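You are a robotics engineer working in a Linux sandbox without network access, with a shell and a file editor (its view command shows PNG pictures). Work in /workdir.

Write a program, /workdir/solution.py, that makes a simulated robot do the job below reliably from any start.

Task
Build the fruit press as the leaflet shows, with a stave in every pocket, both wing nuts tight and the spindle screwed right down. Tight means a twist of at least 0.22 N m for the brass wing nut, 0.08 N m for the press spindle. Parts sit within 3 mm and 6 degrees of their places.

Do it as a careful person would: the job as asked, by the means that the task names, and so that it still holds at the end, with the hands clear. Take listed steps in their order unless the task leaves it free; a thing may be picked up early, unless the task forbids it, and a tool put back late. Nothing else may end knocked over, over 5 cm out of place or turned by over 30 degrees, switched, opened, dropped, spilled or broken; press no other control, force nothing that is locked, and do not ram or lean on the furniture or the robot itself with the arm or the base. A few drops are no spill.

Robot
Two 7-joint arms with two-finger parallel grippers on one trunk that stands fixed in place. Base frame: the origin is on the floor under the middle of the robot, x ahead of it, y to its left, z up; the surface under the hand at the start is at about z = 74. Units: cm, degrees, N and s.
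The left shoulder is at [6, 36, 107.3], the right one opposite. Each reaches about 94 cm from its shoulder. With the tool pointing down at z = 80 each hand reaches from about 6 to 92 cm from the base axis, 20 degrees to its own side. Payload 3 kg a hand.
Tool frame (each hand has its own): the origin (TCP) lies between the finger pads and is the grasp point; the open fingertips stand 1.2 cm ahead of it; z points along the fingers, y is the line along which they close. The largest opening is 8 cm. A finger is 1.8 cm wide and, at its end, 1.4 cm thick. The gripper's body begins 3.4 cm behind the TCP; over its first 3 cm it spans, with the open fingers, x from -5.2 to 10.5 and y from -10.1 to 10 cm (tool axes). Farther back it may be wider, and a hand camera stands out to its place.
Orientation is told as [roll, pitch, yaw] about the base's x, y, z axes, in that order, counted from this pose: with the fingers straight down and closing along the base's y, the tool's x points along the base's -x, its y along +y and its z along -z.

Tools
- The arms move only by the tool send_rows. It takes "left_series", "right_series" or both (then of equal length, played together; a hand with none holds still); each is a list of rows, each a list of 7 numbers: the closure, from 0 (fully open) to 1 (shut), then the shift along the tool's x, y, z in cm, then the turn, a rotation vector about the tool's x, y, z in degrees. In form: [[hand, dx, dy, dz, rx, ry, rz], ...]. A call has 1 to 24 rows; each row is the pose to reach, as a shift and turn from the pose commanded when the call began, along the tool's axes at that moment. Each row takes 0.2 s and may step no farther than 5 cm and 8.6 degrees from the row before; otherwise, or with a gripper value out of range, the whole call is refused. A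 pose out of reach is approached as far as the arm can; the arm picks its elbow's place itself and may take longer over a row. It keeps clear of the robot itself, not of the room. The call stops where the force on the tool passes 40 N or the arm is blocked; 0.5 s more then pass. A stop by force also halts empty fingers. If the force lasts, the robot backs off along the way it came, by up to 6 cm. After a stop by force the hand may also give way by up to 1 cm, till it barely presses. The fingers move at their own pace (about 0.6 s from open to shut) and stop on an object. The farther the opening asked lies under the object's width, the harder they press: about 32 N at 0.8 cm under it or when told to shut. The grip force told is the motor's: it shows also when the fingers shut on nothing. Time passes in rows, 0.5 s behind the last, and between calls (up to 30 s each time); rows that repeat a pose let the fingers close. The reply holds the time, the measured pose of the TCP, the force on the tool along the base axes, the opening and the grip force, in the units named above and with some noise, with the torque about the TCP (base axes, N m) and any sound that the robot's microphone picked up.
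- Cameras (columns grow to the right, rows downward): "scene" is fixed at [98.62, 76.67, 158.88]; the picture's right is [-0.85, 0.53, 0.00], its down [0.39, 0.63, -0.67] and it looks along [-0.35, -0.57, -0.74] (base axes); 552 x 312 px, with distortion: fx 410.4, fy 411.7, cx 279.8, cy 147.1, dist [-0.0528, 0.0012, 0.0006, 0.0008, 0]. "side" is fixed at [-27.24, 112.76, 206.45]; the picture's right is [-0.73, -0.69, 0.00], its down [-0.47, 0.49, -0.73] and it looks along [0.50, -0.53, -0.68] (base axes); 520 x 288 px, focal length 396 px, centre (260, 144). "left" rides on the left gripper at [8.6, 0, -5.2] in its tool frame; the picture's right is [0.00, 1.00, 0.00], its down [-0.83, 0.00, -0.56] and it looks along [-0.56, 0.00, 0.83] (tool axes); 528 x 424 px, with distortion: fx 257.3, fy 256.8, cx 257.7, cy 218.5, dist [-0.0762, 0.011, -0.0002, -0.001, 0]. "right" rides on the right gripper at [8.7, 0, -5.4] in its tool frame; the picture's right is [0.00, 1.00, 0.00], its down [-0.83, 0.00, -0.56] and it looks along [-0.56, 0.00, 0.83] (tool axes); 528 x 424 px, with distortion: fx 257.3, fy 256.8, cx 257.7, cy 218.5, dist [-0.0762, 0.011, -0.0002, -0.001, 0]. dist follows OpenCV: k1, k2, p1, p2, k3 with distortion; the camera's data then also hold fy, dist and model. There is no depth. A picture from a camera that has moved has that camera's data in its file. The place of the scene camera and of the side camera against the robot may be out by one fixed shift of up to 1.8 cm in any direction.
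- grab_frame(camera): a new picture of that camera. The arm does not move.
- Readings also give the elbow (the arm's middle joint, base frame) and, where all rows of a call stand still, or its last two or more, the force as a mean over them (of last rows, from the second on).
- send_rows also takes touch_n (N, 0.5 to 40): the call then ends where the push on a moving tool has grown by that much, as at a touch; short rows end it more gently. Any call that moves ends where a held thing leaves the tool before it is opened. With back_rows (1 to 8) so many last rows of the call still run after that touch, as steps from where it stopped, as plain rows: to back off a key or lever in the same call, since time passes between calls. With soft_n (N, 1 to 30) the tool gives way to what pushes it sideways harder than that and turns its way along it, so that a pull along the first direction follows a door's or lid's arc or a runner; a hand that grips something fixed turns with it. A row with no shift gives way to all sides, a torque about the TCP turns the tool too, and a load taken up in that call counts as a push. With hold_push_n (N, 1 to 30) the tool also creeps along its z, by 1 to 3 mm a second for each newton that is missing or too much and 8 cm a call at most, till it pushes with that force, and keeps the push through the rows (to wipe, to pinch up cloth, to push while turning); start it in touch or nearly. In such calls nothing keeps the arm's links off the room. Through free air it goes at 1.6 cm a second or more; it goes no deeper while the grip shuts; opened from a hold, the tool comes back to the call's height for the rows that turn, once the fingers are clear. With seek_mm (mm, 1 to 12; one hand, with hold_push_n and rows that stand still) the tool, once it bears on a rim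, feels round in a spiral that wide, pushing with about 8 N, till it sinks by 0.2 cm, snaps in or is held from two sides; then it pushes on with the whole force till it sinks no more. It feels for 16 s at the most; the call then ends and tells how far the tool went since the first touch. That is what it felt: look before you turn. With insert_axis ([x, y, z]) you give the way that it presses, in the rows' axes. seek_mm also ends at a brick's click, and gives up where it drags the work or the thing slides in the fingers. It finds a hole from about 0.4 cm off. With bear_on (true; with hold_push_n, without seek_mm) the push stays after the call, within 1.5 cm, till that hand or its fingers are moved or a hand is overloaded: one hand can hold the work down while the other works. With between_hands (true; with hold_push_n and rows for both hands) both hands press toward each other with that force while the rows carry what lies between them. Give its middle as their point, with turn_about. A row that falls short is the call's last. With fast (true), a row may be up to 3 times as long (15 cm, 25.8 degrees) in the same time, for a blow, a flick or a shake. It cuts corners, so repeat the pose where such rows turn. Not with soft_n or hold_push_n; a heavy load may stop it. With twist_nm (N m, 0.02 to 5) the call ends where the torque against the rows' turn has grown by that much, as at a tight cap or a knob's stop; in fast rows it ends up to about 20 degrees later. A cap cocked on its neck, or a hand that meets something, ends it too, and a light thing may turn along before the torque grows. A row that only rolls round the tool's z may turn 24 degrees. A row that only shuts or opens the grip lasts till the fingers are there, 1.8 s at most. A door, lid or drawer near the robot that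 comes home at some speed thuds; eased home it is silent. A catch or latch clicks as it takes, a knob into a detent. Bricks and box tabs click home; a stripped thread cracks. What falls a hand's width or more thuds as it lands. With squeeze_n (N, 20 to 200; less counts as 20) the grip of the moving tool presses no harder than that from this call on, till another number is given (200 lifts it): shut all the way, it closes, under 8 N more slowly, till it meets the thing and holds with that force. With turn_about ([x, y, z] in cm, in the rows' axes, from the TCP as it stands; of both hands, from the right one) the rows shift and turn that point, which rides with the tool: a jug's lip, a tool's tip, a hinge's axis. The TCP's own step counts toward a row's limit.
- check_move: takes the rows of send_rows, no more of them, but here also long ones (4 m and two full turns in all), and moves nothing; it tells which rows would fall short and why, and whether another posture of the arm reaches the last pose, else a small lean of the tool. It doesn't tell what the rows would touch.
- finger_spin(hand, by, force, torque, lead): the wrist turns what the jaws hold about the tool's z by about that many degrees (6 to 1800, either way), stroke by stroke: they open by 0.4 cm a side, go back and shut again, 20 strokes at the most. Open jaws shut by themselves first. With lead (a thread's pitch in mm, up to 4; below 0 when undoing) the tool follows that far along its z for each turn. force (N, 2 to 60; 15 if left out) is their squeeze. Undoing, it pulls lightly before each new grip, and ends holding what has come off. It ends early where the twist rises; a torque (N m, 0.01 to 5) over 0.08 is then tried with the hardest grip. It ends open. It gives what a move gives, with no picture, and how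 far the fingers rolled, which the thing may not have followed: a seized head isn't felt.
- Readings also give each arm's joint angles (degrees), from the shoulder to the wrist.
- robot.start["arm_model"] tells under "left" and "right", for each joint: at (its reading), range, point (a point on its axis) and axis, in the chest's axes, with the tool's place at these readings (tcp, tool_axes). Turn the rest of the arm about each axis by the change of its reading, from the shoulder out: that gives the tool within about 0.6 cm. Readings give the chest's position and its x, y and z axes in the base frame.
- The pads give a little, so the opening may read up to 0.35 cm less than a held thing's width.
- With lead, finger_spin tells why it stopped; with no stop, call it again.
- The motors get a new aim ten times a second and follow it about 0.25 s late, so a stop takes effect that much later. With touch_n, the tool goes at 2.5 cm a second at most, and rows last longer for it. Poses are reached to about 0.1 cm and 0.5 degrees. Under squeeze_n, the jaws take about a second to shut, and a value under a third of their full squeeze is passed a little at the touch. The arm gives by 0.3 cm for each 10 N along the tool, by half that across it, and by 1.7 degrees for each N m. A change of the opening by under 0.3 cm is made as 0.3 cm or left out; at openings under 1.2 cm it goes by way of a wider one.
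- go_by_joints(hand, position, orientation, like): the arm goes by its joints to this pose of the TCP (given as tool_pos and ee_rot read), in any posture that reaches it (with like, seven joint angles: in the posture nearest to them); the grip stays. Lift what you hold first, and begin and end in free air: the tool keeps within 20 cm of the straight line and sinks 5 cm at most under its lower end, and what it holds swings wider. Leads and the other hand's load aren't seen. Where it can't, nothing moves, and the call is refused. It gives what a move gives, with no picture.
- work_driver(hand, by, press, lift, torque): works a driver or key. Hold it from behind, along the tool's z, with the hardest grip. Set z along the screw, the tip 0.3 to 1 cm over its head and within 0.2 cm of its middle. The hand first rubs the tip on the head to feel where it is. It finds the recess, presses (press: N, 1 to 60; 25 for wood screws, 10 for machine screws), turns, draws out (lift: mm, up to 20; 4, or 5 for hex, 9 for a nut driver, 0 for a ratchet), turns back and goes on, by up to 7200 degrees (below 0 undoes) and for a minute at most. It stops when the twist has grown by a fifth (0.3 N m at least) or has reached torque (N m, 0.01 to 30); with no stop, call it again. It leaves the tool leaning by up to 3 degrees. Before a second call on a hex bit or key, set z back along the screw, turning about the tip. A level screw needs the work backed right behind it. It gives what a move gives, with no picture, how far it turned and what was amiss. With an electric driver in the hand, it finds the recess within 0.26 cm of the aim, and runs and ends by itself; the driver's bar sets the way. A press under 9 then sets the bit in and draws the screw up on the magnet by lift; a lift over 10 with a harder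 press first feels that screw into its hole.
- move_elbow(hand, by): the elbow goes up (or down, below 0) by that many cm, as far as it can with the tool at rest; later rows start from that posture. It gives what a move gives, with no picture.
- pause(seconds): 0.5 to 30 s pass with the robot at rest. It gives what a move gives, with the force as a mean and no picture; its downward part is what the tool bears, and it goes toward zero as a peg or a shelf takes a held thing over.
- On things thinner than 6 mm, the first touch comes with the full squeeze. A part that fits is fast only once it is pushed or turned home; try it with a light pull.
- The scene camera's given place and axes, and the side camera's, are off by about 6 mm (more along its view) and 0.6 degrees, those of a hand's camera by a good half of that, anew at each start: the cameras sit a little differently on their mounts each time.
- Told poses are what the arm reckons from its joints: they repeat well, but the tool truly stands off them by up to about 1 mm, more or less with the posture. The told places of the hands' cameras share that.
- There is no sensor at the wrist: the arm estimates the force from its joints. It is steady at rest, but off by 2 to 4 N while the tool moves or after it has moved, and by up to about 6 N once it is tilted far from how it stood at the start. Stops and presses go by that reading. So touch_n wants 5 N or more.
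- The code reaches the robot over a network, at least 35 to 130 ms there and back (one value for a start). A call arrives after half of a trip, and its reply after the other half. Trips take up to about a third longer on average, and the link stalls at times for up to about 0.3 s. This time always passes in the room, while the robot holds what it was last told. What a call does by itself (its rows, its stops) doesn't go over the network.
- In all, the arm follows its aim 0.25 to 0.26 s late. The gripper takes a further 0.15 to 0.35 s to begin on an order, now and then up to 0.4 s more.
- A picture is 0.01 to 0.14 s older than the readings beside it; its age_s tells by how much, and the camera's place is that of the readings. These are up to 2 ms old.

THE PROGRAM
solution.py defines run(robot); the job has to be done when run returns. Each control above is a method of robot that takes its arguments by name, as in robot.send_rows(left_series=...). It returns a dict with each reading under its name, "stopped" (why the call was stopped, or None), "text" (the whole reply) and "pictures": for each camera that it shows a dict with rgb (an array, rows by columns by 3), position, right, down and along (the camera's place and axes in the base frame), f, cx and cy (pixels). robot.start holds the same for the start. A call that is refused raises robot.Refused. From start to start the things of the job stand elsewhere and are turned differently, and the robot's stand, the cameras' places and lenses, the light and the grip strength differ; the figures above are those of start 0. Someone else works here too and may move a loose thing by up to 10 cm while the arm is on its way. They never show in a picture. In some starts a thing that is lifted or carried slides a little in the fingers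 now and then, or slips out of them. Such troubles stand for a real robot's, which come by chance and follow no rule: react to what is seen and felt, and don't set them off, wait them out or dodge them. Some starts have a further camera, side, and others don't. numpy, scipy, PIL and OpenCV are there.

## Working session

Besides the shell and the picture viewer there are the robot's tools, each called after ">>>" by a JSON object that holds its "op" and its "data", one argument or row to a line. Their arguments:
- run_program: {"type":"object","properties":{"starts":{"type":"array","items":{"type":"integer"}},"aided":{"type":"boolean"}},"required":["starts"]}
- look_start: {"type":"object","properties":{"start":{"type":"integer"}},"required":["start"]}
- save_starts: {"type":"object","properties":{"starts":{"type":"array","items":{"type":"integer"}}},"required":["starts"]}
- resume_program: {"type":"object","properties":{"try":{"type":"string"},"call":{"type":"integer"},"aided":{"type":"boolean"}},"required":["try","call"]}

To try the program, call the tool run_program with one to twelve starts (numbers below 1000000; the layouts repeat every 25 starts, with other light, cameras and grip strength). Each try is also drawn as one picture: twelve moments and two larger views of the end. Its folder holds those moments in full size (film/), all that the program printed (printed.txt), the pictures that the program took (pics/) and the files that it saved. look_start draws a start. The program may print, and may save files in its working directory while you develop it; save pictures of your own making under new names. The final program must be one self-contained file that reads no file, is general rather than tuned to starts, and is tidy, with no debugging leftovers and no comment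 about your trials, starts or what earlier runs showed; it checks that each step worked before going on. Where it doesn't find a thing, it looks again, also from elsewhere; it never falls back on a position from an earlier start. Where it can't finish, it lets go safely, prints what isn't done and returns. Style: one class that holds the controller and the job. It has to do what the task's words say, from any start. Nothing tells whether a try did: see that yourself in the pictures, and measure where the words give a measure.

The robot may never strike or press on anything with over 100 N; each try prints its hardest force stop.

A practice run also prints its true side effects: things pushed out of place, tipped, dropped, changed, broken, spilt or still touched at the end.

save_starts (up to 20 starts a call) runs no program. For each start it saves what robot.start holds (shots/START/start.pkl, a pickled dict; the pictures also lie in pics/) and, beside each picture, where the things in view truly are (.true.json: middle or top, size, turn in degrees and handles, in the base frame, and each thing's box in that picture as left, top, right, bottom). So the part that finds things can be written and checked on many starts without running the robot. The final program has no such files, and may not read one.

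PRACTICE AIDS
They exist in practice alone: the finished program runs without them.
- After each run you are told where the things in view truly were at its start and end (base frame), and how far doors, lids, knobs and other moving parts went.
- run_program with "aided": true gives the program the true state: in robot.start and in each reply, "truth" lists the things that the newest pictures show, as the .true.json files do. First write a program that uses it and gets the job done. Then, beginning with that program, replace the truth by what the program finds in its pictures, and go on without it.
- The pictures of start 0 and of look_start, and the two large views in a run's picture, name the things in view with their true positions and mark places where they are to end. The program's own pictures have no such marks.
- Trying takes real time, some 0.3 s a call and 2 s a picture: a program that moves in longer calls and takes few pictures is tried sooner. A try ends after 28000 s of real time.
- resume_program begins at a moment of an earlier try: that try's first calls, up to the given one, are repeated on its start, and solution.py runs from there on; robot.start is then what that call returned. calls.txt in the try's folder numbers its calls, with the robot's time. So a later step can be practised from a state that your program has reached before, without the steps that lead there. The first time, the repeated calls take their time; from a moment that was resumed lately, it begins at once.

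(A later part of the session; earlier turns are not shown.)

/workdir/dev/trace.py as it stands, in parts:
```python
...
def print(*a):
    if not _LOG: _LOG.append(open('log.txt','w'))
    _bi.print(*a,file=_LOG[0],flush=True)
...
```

```bash
cd /workdir; grep -h "shown_at" runs/042_start*/log.txt | awk '{k=$2; s=$(NF-2); c=$NF; if (k!="stave") printf "%s:%s/%s ", k,s,c}' | fold -w 220; echo; grep -B12 -A3 "shown_at first nut 0.48\|shown_at second nut 0.52" runs/042_start*/log.txt | grep -v "fit share" | cut -c1-200; python3 - <<'EOF'
import cv2,glob,numpy as np
ims=[]
for s in (25,26,28,29,30,32):
    im=cv2.imread(sorted(glob.glob(f'/workdir/runs/042_start{s}/film/*'))[-1]); ims.append(im)
print(ims[0].shape)
cv2.imwrite('/workdir/tmp/a.png',np.vstack([np.hstack(ims[:3]),np.hstack(ims[3:])]))
EOF
```

```text
drain:0.64/0.57 hoop:0.71/0.94 plate:0.50/0.54 beam:0.84/0.76 drain:0.77/0.64 hoop:0.63/0.89 plate:0.85/0.52 beam:0.87/0.75 drain:0.79/0.67 hoop:0.89/0.86 plate:0.71/0.51 beam:0.78/0.76 drain:0.89/0.62 hoop:0.67/0.93 pla
te:0.80/0.62 beam:0.90/0.75 second:0.59/0.57 second:0.59/0.59 second:0.89/0.75 second:0.89/0.75 second:0.63/0.63 second:0.52/0.56 spindle:0.00/0.02 spindle:0.00/0.01 spindle:0.00/0.00 spindle:0.00/0.00 spindle:0.00/0.00 
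spindle:0.00/0.01 drain:0.77/0.66 hoop:0.76/0.95 plate:0.79/0.67 beam:0.91/0.75 spindle:0.00/0.01 spindle:0.00/0.00 spindle:0.00/0.00 spindle:0.00/0.00 spindle:0.00/0.00 spindle:0.00/0.01 drain:0.76/0.60 hoop:0.63/0.95 p
late:0.68/0.66 beam:0.92/0.76 drain:0.75/0.52 hoop:0.71/0.93 plate:0.73/0.51 beam:0.97/0.75 drain:0.74/0.64 hoop:0.83/0.88 plate:0.86/0.67 beam:0.79/0.75 first:0.93/0.78 first:0.93/0.78 first:0.93/0.78 first:0.48/0.56 fi
rst:0.54/0.60 first:0.53/0.62 drain:0.82/0.62 hoop:0.73/0.89 plate:0.68/0.47 beam:0.94/0.75 drain:0.84/0.64 hoop:0.80/0.90 plate:0.67/0.54 beam:0.80/0.74 spindle:0.00/0.00 spindle:0.00/0.00 spindle:0.00/0.01 spindle:0.00
/0.00 spindle:0.00/0.00 spindle:0.00/0.00 drain:0.76/0.66 hoop:0.72/0.90 drain:0.94/0.50 hoop:0.72/0.91 plate:0.83/0.52 beam:0.86/0.76 
runs/042_start28/log.txt-Trouble: the second nut slipped out of the fingers.
runs/042_start28/log.txt-    shown_at second nut 0.59 colour 0.57
runs/042_start28/log.txt-    shown_at second nut 0.59 colour 0.59
runs/042_start28/log.txt-    shown_at second nut 0.89 colour 0.75
runs/042_start28/log.txt-    shown_at second nut 0.89 colour 0.75
runs/042_start28/log.txt-    shown_at second nut 0.63 colour 0.63
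runs/042_start28/log.txt:    shown_at second nut 0.52 colour 0.56
runs/042_start28/log.txt-    lower left -0.09 err [0.05 0.05] [ 0.09  0.18 -0.26] c614 t962.1 l [  61.4    10.61   91.28 -116.4     0.2 ] F[2.1, -0.5, -0.1] M[0.03, 0.39, -0.03] gap 4.79
runs/042_start28/log.txt-    grip 3.48
--
runs/042_start32/log.txt-    pan True [  62.11   10.56   74.   -219.77    0.  ]
runs/042_start32/log.txt-    lower left 0.28 err [0.02 0.02] [0.04 0.05 0.01] c695 t1027.3 r [  53.68   17.66   90.75 -126.3     0.22] F[0.6, -0.7, 1.0] M[0.1, -0.04, 0.33] gap 1.62 stop
runs/042_start32/log.txt-    roll 250 -> -110 c696 t1031.2 r [ 53.66  17.63  90.7  -16.8    0.22] F[-1.5, -0.9, 4.1] M[-0.05, -0.1, 0.32] gap 1.62
runs/042_start32/log.txt-      !! 699 send_rows ['stopped in row 3 (right hand): the held thing left the tool; the commanded pose is now the measured one']
runs/042_start32/log.txt-Trouble: the first nut slipped out of the fingers.
runs/042_start32/log.txt-    shown_at first nut 0.93 colour 0.78
runs/042_start32/log.txt-    shown_at first nut 0.93 colour 0.78
runs/042_start32/log.txt-    shown_at first nut 0.93 colour 0.78
runs/042_start32/log.txt:    shown_at first nut 0.48 colour 0.56
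runs/042_start32/log.txt-    shown_at first nut 0.54 colour 0.60
(400, 640, 3)
```

View /workdir/tmp/a.png

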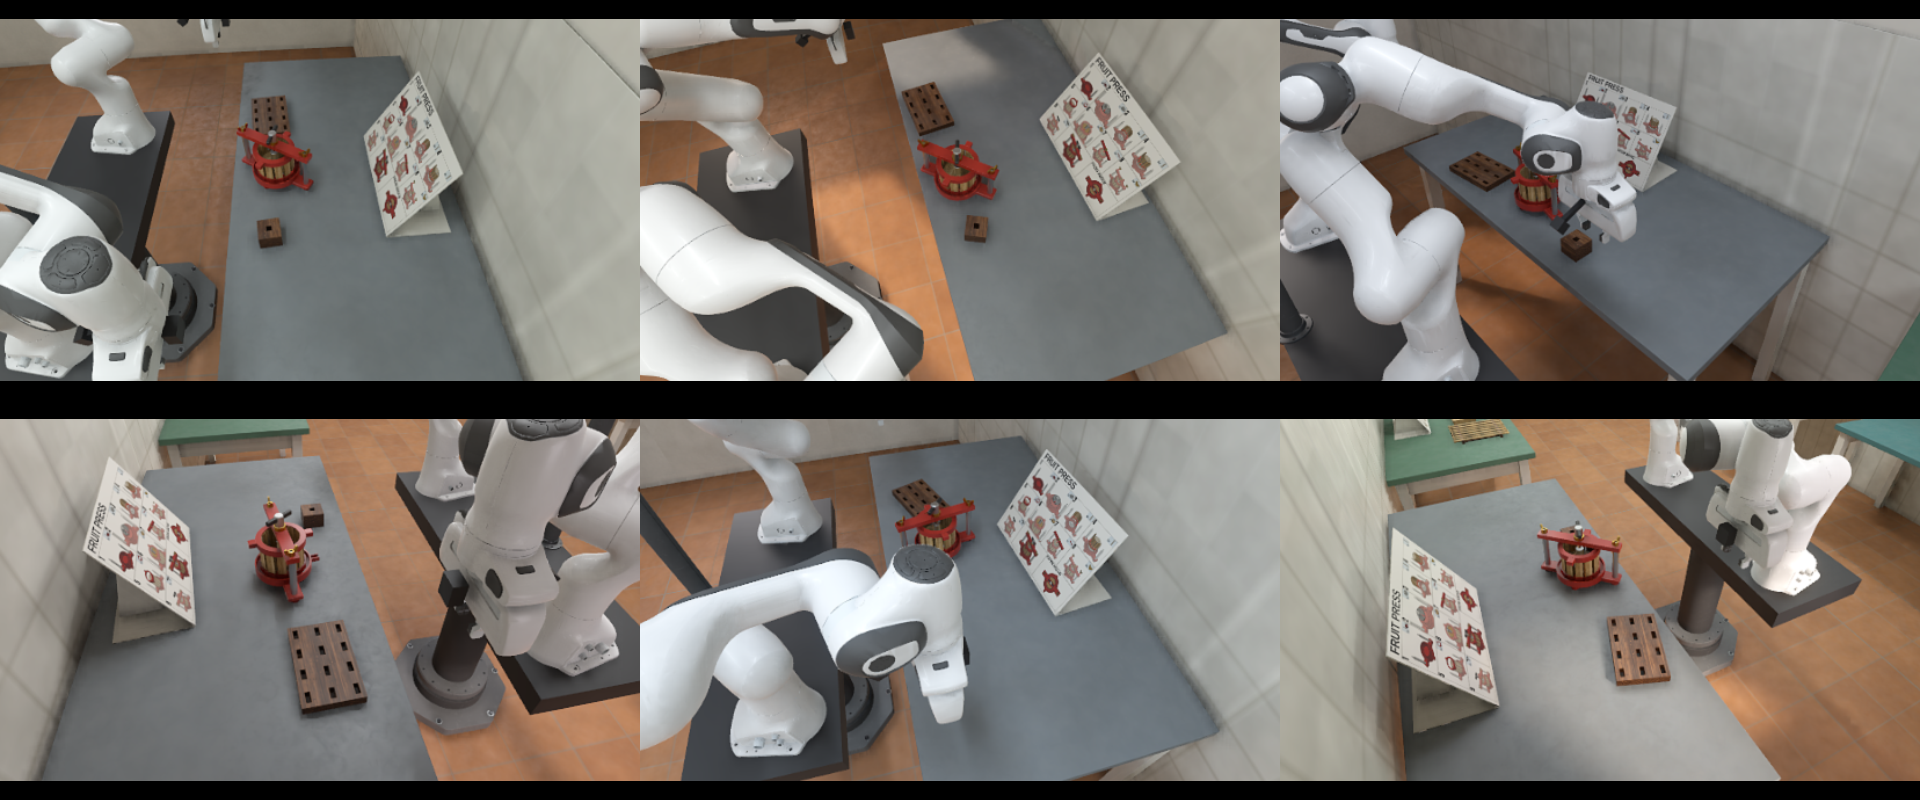

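```bash
cd /workdir; cat mk.sh; wc -l src/*.py; ls
```

```text
#!/bin/bash
# mk.sh [experiment]: builds solution.py; with an experiment file adds tracing
cd /workdir; if [ -z "$1" ]; then cat src/[0-9]*.py > solution.py; else cat src/[0-9]*.py dev/trace.py "$@" > solution.py; fi; python3 -m py_compile solution.py && wc -l solution.py
    96 src/1_geometry.py
   279 src/2_shapes.py
   287 src/3_vision.py
   144 src/4_room.py
   148 src/5_arms.py
   314 src/6_eyes.py
   209 src/7_handling.py
   303 src/8_job.py
    34 src/9_main.py
  1814 total
__pycache__
dev
mk.sh
pics
runs
shots
solution.py
src
start0
tmp
```

```bash
cd /workdir; cat src/1_*.py src/2_*.py
```

```text
"""Builds the fruit press: pan, drain plate, twelve staves, hoop, pressure plate, beam, wing nuts, spindle.

Lengths are in cm and angles in degrees. A pose is a 4 x 4 matrix. A part's frame has its origin
in the middle of its underside and z up, as it sits in the finished press.
"""
import contextlib
import functools
import itertools
import math
from types import SimpleNamespace

import cv2
import numpy as np
from scipy.ndimage import gaussian_filter, gaussian_filter1d, map_coordinates, median_filter
from scipy.spatial.transform import Rotation

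TABLE = 74.0
UP = np.array([0.0, 0.0, 1.0])
TOOL_DOWN = np.diag([-1.0, 1.0, -1.0])


# ---------------------------------------------------------------- poses

def rotation(vector):
    return Rotation.from_rotvec(vector, degrees=True).as_matrix()


def rotvec(matrix):
    return Rotation.from_matrix(matrix[:3, :3]).as_rotvec(degrees=True)


def frame(position=(0, 0, 0), axes=None):
    pose = np.eye(4)
    pose[:3, 3] = position
    if axes is not None:
        pose[:3, :3] = axes
    return pose


def upright(x=0.0, y=0.0, z=0.0, yaw=0.0):
    return frame((x, y, z), rotation(UP * yaw))


def tool_at(position, yaw, pitch=0.0):
    """Tool pose; the pitch leans it about the closing line, and above 0 it raises the camera."""
    return frame(position, rotation(UP * yaw) @ rotation((0, pitch, 0)) @ TOOL_DOWN)


def raised(pose, height):
    return frame(UP * height) @ pose


def inverse(pose):
    return frame(-pose[:3, 3] @ pose[:3, :3], pose[:3, :3].T)


def transform(pose, points):
    return np.asarray(points, float) @ pose[:3, :3].T + pose[:3, 3]


def nudged(pose, step, axes=np.eye(3)):
    """The pose shifted by step[:3] and turned about its own origin by step[3:6], along the given axes."""
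    return frame(pose[:3, 3] + axes @ step[:3], rotation(axes @ step[3:6]) @ pose[:3, :3])


def between(start, end, share):
    return nudged(start, share * np.r_[end[:3, 3] - start[:3, 3], rotvec(end @ inverse(start))])


def unit(vector):
    return vector / np.linalg.norm(vector)


def heading(angle):
    return np.array([math.cos(math.radians(angle)), math.sin(math.radians(angle)), 0.0])


def bearing(vector):
    return math.degrees(math.atan2(vector[1], vector[0]))


def yaw_of(pose):
    return bearing(pose[:3, 1]) - 90


def lean_of(pose):
    return math.degrees(math.acos(min(1.0, abs(pose[2, 2]))))


def wrapped(angle, period=360):
    return (angle + period / 2) % period - period / 2


def apart(pose, other):
    return float(np.linalg.norm(pose[:2, 3] - other[:2, 3]))


# ---------------------------------------------------------------- the parts

POST, POST_SHOULDER, POST_TIP = 11.0, 13.2, 15.4
PAN_FLOOR, PAN_RIM, POCKET_RADIUS = 3.0, 4.6, 5.25
STAVE, RACK_FLOOR, RACK_TOP = 9.0, 0.5, 2.3
DRAIN_TOP, PLATE_TOP, HOOP_TOP, BEAM_TOP, BUSH_TOP = 2.6, 5.35, 1.7, 1.4, 2.4
NUT_TOP, BLOCK_TOP = 1.12, 4.87
THREAD_START, THREAD_DEPTH, HUB_BOTTOM, HANDLE, SPINDLE_TOP, HUB_RADIUS = 2.0, 3.1, 4.3, 6.3, 7.0, 1.19
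HOOP_LIP, NUT_GRIP, SPINDLE_GRIP = 1.4, 1.45, 6.5
POCKETS = [upright(*POCKET_RADIUS * heading(15 + 30 * k)[:2], PAN_FLOOR, 105 + 30 * k) for k in range(12)]
SLOTS = [upright(5.4 * (i - 1.5), 5.0 * (j - 1), RACK_FLOOR) for j in range(3) for i in range(4)]
SPINDLE_LYING = frame((0, HANDLE, HUB_RADIUS), rotation((90, 0, 0)))
NUT_LYING = [frame(UP * height, rotation((lean, 0, 0))) @ upright(z=-1) for height, lean in ((0.8, 97), (0.68, 122))]
STAVE_FLIPS = [upright(z=STAVE / 2) @ frame(axes=rotation(turn)) @ upright(z=-STAVE / 2) for turn in np.vstack([np.zeros(3), 180 * np.eye(3)])]
# The eight ways in which a stave lies along x with its middle over the origin, and how wide it is then.
STAVE_LYING = [(frame(UP * half, rotation((0, end, 0)) @ rotation(UP * (roll + turn))) @ upright(z=-STAVE / 2), width)
               for roll, half, width in ((90, 0.45, 2.2), (0, 1.1, 0.9)) for turn in (0, 180) for end in (90, -90)]

# How deep a threaded part goes before its thread meets, its height when home, its pitch, how far the fingers must rise to pass
# over it, and the twist (N m) to leave it with.
THREADS = {"nut": SimpleNamespace(depth=0.8, home=POST_SHOULDER + BEAM_TOP, pitch=0.125, rise=0.0, twist=0.45),
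           "spindle": SimpleNamespace(depth=THREAD_DEPTH, home=POST_SHOULDER + BUSH_TOP - HUB_BOTTOM, pitch=0.175, rise=2.4, twist=0.25)}

# Where each part is set down in the pan's frame, in the leaflet's order; threaded parts are screwed on from there.
SEATS = {name: [pose @ upright(yaw=yaw) for yaw in range(0, 360, period)] for name, (pose, period) in {
    "drain": (upright(z=PAN_FLOOR), 15),
    **{f"stave {k + 1}": (POCKETS[(k + 6) % 12], 180) for k in range(12)},
    "hoop": (upright(z=PAN_FLOOR + STAVE - HOOP_LIP, yaw=90), 180),
    "plate": (upright(z=PAN_FLOOR + DRAIN_TOP), 15),
    "beam": (upright(z=POST_SHOULDER), 180),
    "first nut": (upright(POST, 0, POST_TIP - 0.05), 30),
    "second nut": (upright(-POST, 0, POST_TIP - 0.05), 30),
    "spindle": (upright(z=POST_SHOULDER + BUSH_TOP - THREAD_DEPTH), 30),
}.items()}


# An edge is a row of nine numbers: a point, its tangent, and the normal along which the colour fades.

def line(start, end, normal, count, trim=0.2):
    start, end = np.array(start, float), np.array(end, float)
    points = start + np.linspace(trim, 1 - trim, count)[:, None] * (end - start)
    return np.c_[points, np.tile(unit(end - start), (count, 1)), np.tile(normal, (count, 1))]


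def circle(radius, z, sign, count, x=0.0):
    outward = np.array([heading(360 * (k + 0.5) / count) for k in range(count)])
    return np.c_[outward * radius + (x, 0, z), np.cross(UP, outward), outward * sign]


def rectangle(dx, dy, z, sign, count_x, count_y, x=0.0):
    sides = [line((x - dx, s * dy, z), (x + dx, s * dy, z), (0, s * sign, 0), count_x, 0.6 / max(count_x, 1)) for s in (1, -1)]
    ends = [line((x + s * dx, -dy, z), (x + s * dx, dy, z), (s * sign, 0, 0), count_y, 0.6 / count_y) for s in (1, -1)]
    return np.vstack(sides + ends)


def placed(pose, edges):
    return np.c_[transform(pose, edges[:, :3]), edges[:, 3:6] @ pose[:3, :3].T, edges[:, 6:] @ pose[:3, :3].T]


def corners(dx, dy, z):
    return [(sx * dx, sy * dy, z) for sx in (1, -1) for sy in (1, -1)]


def outline(vertices, eye, spacing=0.45, shortest=0.5):
    """The silhouette of a convex body as it is seen from the eye."""
    vertices = np.array(vertices, float)
    middle = vertices.mean(0)
    local = (vertices - eye) @ np.linalg.svd((middle - eye)[None])[2].T
    ring = vertices[cv2.convexHull(np.float32(local[:, 1:] / local[:, :1]), returnPoints=False).ravel()]
    edges = []
    for start, end in zip(ring, np.roll(ring, 1, 0)):
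        normal, length = np.cross(end - start, start - eye), np.linalg.norm(end - start)
        if length > shortest:
            count = max(2, round(length / spacing))
            edges.append(line(start, end, unit(normal) * np.sign(normal @ (start - middle)), count, 0.6 / count))
    return np.vstack(edges)


WING = [(0.75, 0.2), (1.4, 0.55), (1.7, 1.1), (1.7, 2.04), (1.25, 2.04), (0.75, NUT_TOP)]
HANDLE_CORNERS = [corner for y, z in ((0.32, -0.6), (0.55, -0.37), (0.55, 0.37), (0.32, 0.6)) for corner in corners(3.85, y, HANDLE + z)]
STAVE_CORNERS = corners(0.95, 0.3, 0) + corners(1.1, 0.45, 0.25) + corners(1.1, 0.45, STAVE - 0.25) + corners(0.95, 0.3, STAVE)


def flanks(radius, bottom, top, eye, count):
    """The two straight sides of an upright cylinder as it is seen from the eye."""
    spread = math.degrees(math.acos(min(1.0, radius / max(np.linalg.norm(eye[:2]), 1e-6))))
    sides = [heading(bearing(eye) + s * spread) for s in (1, -1)]
    return np.vstack([line(radius * n + UP * bottom, radius * n + UP * top, n, count, 0.1) for n in sides])


def end_arc(radius, z, sign, eye, count):
    """The part of an upright cylinder's upper or lower end that is turned to the eye."""
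    edges = circle(radius, z, 1, count)
    edges = edges[((eye - edges[:, :3]) * edges[:, 6:]).sum(1) > 0.3 * np.linalg.norm(eye[:2])]
    edges[:, 6:] = sign * UP
    return edges


def unhidden(edges, eye, low, high):
    """Those of the edges that a box does not hide from the eye."""
    shares = (np.array([low, high])[:, None] - eye) / (edges[:, :3] - eye + 1e-9)
    enters, leaves = shares.min(0).max(1), shares.max(0).min(1)
    return edges[(enters > leaves) | (enters > 0.999)]


def facing(edges, eye, sign=1):
    return edges[sign * ((eye - edges[:, :3]) * edges[:, 6:]).sum(1) > 0]


def resting(kind, pose):
    """How a part comes to rest on the bare table when it is let go at a pose."""
    ways = {"stave": [lying for lying, _ in STAVE_LYING], "spindle": [SPINDLE_LYING, np.eye(4)], "nut": NUT_LYING + [np.eye(4)]}.get(kind, [np.eye(4)])
    way = max(ways, key=lambda way: way[2, :3] @ pose[2, :3])
    turned = pose @ inverse(way)
    return upright(*transform(turned, transform(way, SOLIDS[kind].mean(0)) * UP)[:2], TABLE, yaw_of(turned)) @ way


def pan_edges(empty):
    """The sharp edges of the pan's rim and of the pockets that are still empty."""
    z = PAN_RIM - PAN_FLOOR
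    pocket = np.vstack([rectangle(1.12, 0.47, z, -1, 4, 2)] + [line((-1.1, y, z), (1.1, y, z), (0, y, 0), 3) for y in (0.81, -0.86)])
    return np.vstack([placed(POCKETS[k], pocket) for k in empty] + [circle(7.18, PAN_RIM - 0.41, -1, 48)])


def rack_edges(eye, staves):
    """The rack's outline, the staves that stand in it at those poses, and its empty slots."""
    outlines = [placed(pose, outline(STAVE_CORNERS, transform(inverse(pose), eye))) for pose in staves]
    slots = [placed(slot, rectangle(1.2, 0.55, RACK_TOP - RACK_FLOOR, -1, 5, 3)) for slot in SLOTS if all(apart(slot, pose) > 1 for pose in staves)]
    return edges_of("rack", eye) + [(edges[edges[:, 2] > RACK_TOP + 0.5], "yellow") for edges in outlines] + [(edges, "R") for edges in slots]


def post_edges(eye, bare):
    """The sides of the posts and, while they are bare, their shoulders and studs."""
    def post(eye):
        top = [facing(circle(0.89, POST_SHOULDER, 1, 16), eye), flanks(0.385, POST_SHOULDER + 0.8, POST_TIP - 0.3, eye, 3),
               facing(circle(0.3, POST_TIP, 1, 8), eye, -1)]
        return np.vstack([flanks(0.89, 5, POST_SHOULDER - 0.4, eye, 10)] + top * bare)
    return np.vstack([placed(upright(x), post(eye - (x, 0, 0))) for x in (POST, -POST)])


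def edges_of(kind, eye):
    """The edges that a part shows to an eye in its own frame, with the colour channel that shows each set."""
    if kind == "pan":
        rim, arms = circle(7.58, PAN_RIM - 0.45, 1, 72), rectangle(12.7, 1.85, 2.5, 1, 30, 5)
        return [(facing(np.vstack([rim[abs(rim[:, 1]) > 2.2], arms[abs(arms[:, 0]) > 8.3]]), eye, -1), "red")]
    if kind == "drain":
        return [(circle(4.35, 0.4, 1, 48), "any"), (facing(circle(1.78, DRAIN_TOP - 0.1, 1, 32), eye), "any")]
    if kind == "plate":
        far = facing(circle(4.52, 1.28, 1, 60), eye, -1)
        far = far[abs(far[:, :3] @ heading(bearing(eye) + 90)) > 2.2]
        return [(np.vstack([far, facing(circle(4.52, 0.08, 1, 60), eye)]), "yellow"), (circle(1.18, PLATE_TOP - 0.05, 1, 20), "any")]
    if kind == "hoop":
        outer = np.vstack([facing(circle(6.35, HOOP_TOP, 1, 72), eye, -1), facing(circle(6.35, 0, 1, 72), eye)])
        lip, mouth = circle(4.88, HOOP_LIP, -1, 60), circle(6.18, 0, -1, 60)
        slopes = [((eye - ring[:, :3]) * ring[:, 6:]).sum(1) / (eye[2] - ring[:, 2]) for ring in (lip, mouth)]
        inner = np.vstack([facing(circle(4.88, HOOP_TOP, -1, 60), eye, -1), facing(np.where((slopes[0] < slopes[1])[:, None], lip, mouth), eye)])
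        lugs = np.vstack([outline(np.add(corners(1, 0.97, 0.3) + corners(1, 0.97, HOOP_TOP), (x, 0, 0)), eye, 0.25) for x in (7.25, -7.25)])
        return [(np.vstack([outer[abs(outer[:, 1]) > 1.5], inner, lugs[abs(lugs[:, 0]) > 7]]), "red")]
    if kind == "beam":
        far, near = facing(rectangle(12.6, 1.6, BEAM_TOP, 1, 36, 5), eye, -1), facing(rectangle(12.6, 1.6, 0, 1, 36, 5), eye)
        return [(np.vstack([far[abs(far[:, 0]) > 3], near]), "red"),
                (np.vstack([circle(0.46, BEAM_TOP, -1, 8, x) for x in (POST, -POST)]), "R"),
                (np.vstack([circle(1.5, BUSH_TOP, 1, 28), circle(0.88, BUSH_TOP, -1, 16)]), "any")]
    if kind == "nut":
        wings = np.vstack([outline([(s * x, y, z) for x, z in WING for y in (0.19, -0.19)], eye, 0.25, 0.3) for s in (1, -1)])
        wings = wings[abs(wings[:, 0]) > 0.95]
        if eye[2] < 0.25 * np.linalg.norm(eye) or abs(eye[1]) > 0.9 * np.linalg.norm(eye):
            body = outline(np.vstack([circle(0.87, 0, 1, 12), circle(0.74, NUT_TOP, 1, 12)])[:, :3], eye, 0.2, 0.1)
            return [(np.vstack([body[(abs(body[:, 0]) < 0.5) | (body[:, 2] < 0.1)], wings]), "yellow")]
        body = np.vstack([facing(circle(0.87, 0, 1, 24), eye), facing(circle(0.74, NUT_TOP, 1, 24), eye, -1)])
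        return [(circle(0.42, NUT_TOP, -1, 14), "R"), (np.vstack([body[abs(body[:, 1]) > 0.4], wings]), "yellow")]
    if kind == "block":
        return [(rectangle(0.8, 0.8, BLOCK_TOP, -1, 5, 5), "R"), (rectangle(3.2, 3.2, BLOCK_TOP, 1, 8, 8), "any")]
    if kind == "stave":
        return [(outline(STAVE_CORNERS, eye), "wood")]
    if kind == "held stave":
        return [(outline(STAVE_CORNERS, eye), "all")] + edges_of("stave tip", eye)
    if kind == "stave tip":
        edges = outline(STAVE_CORNERS, eye, 0.06)
        return [(edges[(edges[:, 2] < 0.3) & (abs(edges[:, 4]) > 0.9)], "all")]
    if kind == "rack":
        return [(outline(corners(10.35, 6.55, 0) + corners(10.35, 6.55, RACK_TOP), eye, 0.25), "dark")]
    if kind == "spindle":
        handle, bar = outline(HANDLE_CORNERS, eye, 0.3, 0.25), ((-4, -0.7, HANDLE - 0.6), (4, 0.7, HANDLE + 0.6))
        handle = handle[abs(handle[:, 0]) > 1.5]
        if eye[2] - SPINDLE_TOP > 0.9 * np.linalg.norm(eye[:2]):
            return [(handle, "any"), (circle(1.18, SPINDLE_TOP - 0.08, 1, 30), "grey")]
        ends = [end_arc(HUB_RADIUS, HUB_BOTTOM, -1, eye, 24), end_arc(HUB_RADIUS, SPINDLE_TOP, 1, eye, 24)]
        if eye[2] > SPINDLE_TOP + 2:
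            ends[1] = facing(circle(1.05, SPINDLE_TOP + 0.14, 1, 24), eye, -1)
        sides = [flanks(HUB_RADIUS, HUB_BOTTOM, HANDLE - 0.6, eye, 5), flanks(0.55, 0.2, THREAD_START, eye, 6), end_arc(0.44, 0, -1, eye, 16)]
        return [(handle, "dark"), (unhidden(np.vstack(ends), eye, *bar), "grey"), (unhidden(np.vstack(sides), eye, *bar), "any")]
    raise KeyError(kind)


def shape_of(kind, pose=np.eye(4)):
    """A function that gives the edges of a part at a pose for any eye."""
    return lambda eye: [(placed(pose, edges), name) for edges, name in edges_of(kind, transform(inverse(pose), eye))]


def pattern_of(kind, x, y):
    """A part from above as layers: height over the table, colour class, where that is and where it is not."""
    r, ax, ay = np.hypot(x, y), abs(x), abs(y)
    if kind == "pan":
        arms, spout = (ax > 8) & (ax < 12.5) & (ay < 1.6), (ax < 0.9) & (y > 7.8) & (y < 9.8)
        return [(4.2, "red", r < 7.3, (r > 8.6) & (r < 10) & (ay > 3) & (ax > 2)),
                (2.6, "red", arms, (ax > 9.5) & (ax < 12.5) & (ay > 2.6) & (ay < 4)),
                (3.8, "red", spout, spout[::-1, ::-1])]
    if kind == "hoop":
        lugs = (ax > 6.8) & (ax < 8.2) & (ay < 0.9)
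        return [(1.4, "red", (r > 4.9) & (r < 6.3), (r < 3.8) | (r > 7.3) & (r < 8.3) & (ay > 2)),
                (1.4, "red", lugs, (ax > 7.2) & (ax < 8.4) & (ay > 1.7) & (ay < 3))]
    if kind == "beam":
        return [(1.3, "red", (ax > 2) & (ax < 12.3) & (ay < 1.4), (ax < 15) & (ay < 3.6) & ((ax > 13.3) | (ay > 2.5))),
                (2.5, "yellow", (r > 0.9) & (r < 1.5), (r > 2.3) & (r < 3.3))]
    if kind == "plate":
        return [(1.3, "yellow", (r > 2) & (r < 4.4), (r > 5.4) & (r < 6.4))]
    if kind == "drain":
        return [(0.4, "steel", (r > 1.8) & (r < 4.3), (r > 5) & (r < 6.2))]
    if kind == "nut":
        return [(1.5, "yellow", (r < 0.8) | (ax < 1.7) & (ay < 0.3), (r < 3.4) & ((r > 2.5) | (ay > 1.4)))]
    if kind == "block":
        square = np.maximum(ax, ay)
        return [(BLOCK_TOP, "warm", (square > 1.2) & (square < 3.1), (square > 4.6) & (square < 5.6)),
                (BLOCK_TOP, "hole", square < 0.7, (square > 1.2) & (square < 2.4))]
    if kind == "rack":
        tops = (abs(wrapped(x - 2.7, 5.4)) < 1.1) & (abs(wrapped(y, 5.0)) < 0.45) & (ax < 10) & (ay < 7)
        return [(RACK_TOP, "warm", (ax < 10.2) & (ay < 6.4), (ax < 12.6) & (ay < 8.8) & ((ax > 11.2) | (ay > 7.4))),
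                (RACK_FLOOR + STAVE, "yellow", tops, (ax < 13) & (ay < 9) & ~tops)]
    if kind == "leaflet":
        return [(0.5, "steel", (x > 0.5) & (x < 2) & (ay < 20.5), (x > -3) & (x < -1) & (ay < 20.5) | (x > 0) & (x < 2) & (ay > 22) & (ay < 25))]
    handle = (ax > 1.4) & (ax < 3.8) & (ay < 0.55)
    if kind == "lying spindle":
        return [(1.4, "black", handle, (ax < 0.9) & (y > -0.5) & (y < 2) | (ax > 1.9) & (ax < 3.8) & (y > 1.4) & (y < 2.6)),
                (1.4, "steel", (ax < 0.9) & (y > -0.5) & (y < 2) | (ax < 0.5) & (y > 2) & (y < 6.3),
                 (ax > 1.8) & (ax < 3) & (y > -0.5) & (y < 6.3))]
    if kind == "standing spindle":
        return [(SPINDLE_TOP, "black", handle, (r < 1) | (ax < 3.8) & (ay > 1.5) & (ay < 2.5)),
                (SPINDLE_TOP, "steel", r < 1.1, (r > 1.7) & (r < 2.7))]
    raise KeyError(kind)


ROOM = {"beam": 1, "hoop": 4, "rack": 5, "plate": 3, "block": 2.5, "drain": 3.5, "nut": 0.7, "lying spindle": 0.1}
COLOURS = {"drain": "steel", "stave": "wood", "hoop": "red", "plate": "yellow", "beam": "red", "nut": "yellow", "spindle": "steel"}
SYMMETRY = {"pan": 360, "hoop": 180, "beam": 180, "plate": 0, "drain": 0, "nut": 180, "block": 90, "rack": 180,
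            "lying spindle": 360, "standing spindle": 180}


def box_points(low, high, spacing=0.18):
    grid = np.stack(np.meshgrid(*[np.linspace(a, b, math.ceil((b - a) / spacing) + 1) for a, b in zip(low, high)]), -1).reshape(-1, 3)
    return grid[(np.isclose(grid, low) | np.isclose(grid, high)).any(1)]


def tube_points(inner, outer, bottom, top, x=0.0, spacing=0.18):
    def ring(radius, z):
        angles = np.linspace(0, 2 * np.pi, math.ceil(2 * np.pi * radius / spacing) + 2)
        return np.c_[x + radius * np.cos(angles), radius * np.sin(angles), np.full(len(angles), z)]
    return np.vstack([ring(r, z) for r in np.linspace(inner, outer, math.ceil((outer - inner) / spacing) + 1) for z in (bottom, top)]
                     + [ring(outer, z) for z in np.arange(bottom, top, spacing)])


SOLIDS = {name: np.vstack(pieces) for name, pieces in {
    "pan": [tube_points(4.45, 7.6, 0, PAN_RIM), tube_points(0, 4.45, 0, PAN_FLOOR), box_points((-1, 7, 2), (1, 10.1, 4)),
            box_points((-12.8, -1.9, 0), (12.8, 1.9, 2.6))]
    + [tube_points(0, r, 2.6, top, x) for x in (POST, -POST) for r, top in ((0.9, POST_SHOULDER), (0.4, POST_TIP))],
    "drain": [tube_points(0, 4.35, 0, 0.4), tube_points(0, 1.8, 0, DRAIN_TOP)],
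    "plate": [tube_points(0, 4.55, 0, 1.4), tube_points(0, 1.2, 0, PLATE_TOP)],
    "hoop": [tube_points(4.85, 6.4, 0, HOOP_TOP)] + [box_points((x - 1, -1, 0), (x + 1, 1, HOOP_TOP)) for x in (7.35, -7.35)],
    "beam": [box_points((-12.5, -1.6, 0), (12.5, 1.6, BEAM_TOP)), tube_points(0, 1.5, 0, BUSH_TOP)],
    "nut": [tube_points(0, 0.87, 0, NUT_TOP), box_points((-1.72, -0.2, 0.5), (1.72, 0.2, 2.05))],
    "block": [box_points((-3.2, -3.2, 0), (3.2, 3.2, BLOCK_TOP))],
    "rack": [box_points((-10.4, -6.6, 0), (10.4, 6.6, RACK_TOP))],
    "stave": [box_points((-1.1, -0.45, 0), (1.1, 0.45, STAVE))],
    "spindle": [tube_points(0, 0.62, 0, HUB_BOTTOM), tube_points(0, HUB_RADIUS, HUB_BOTTOM, SPINDLE_TOP),
                box_points((-3.9, -0.6, HANDLE - 0.6), (3.9, 0.6, HANDLE + 0.6))],
    "leaflet": [np.array([(x, y, min(1.8 * x, 28)) for x in np.arange(0, 18, 0.18) for y in np.arange(-21.5, 21.5, 0.18)])],
}.items()}
```

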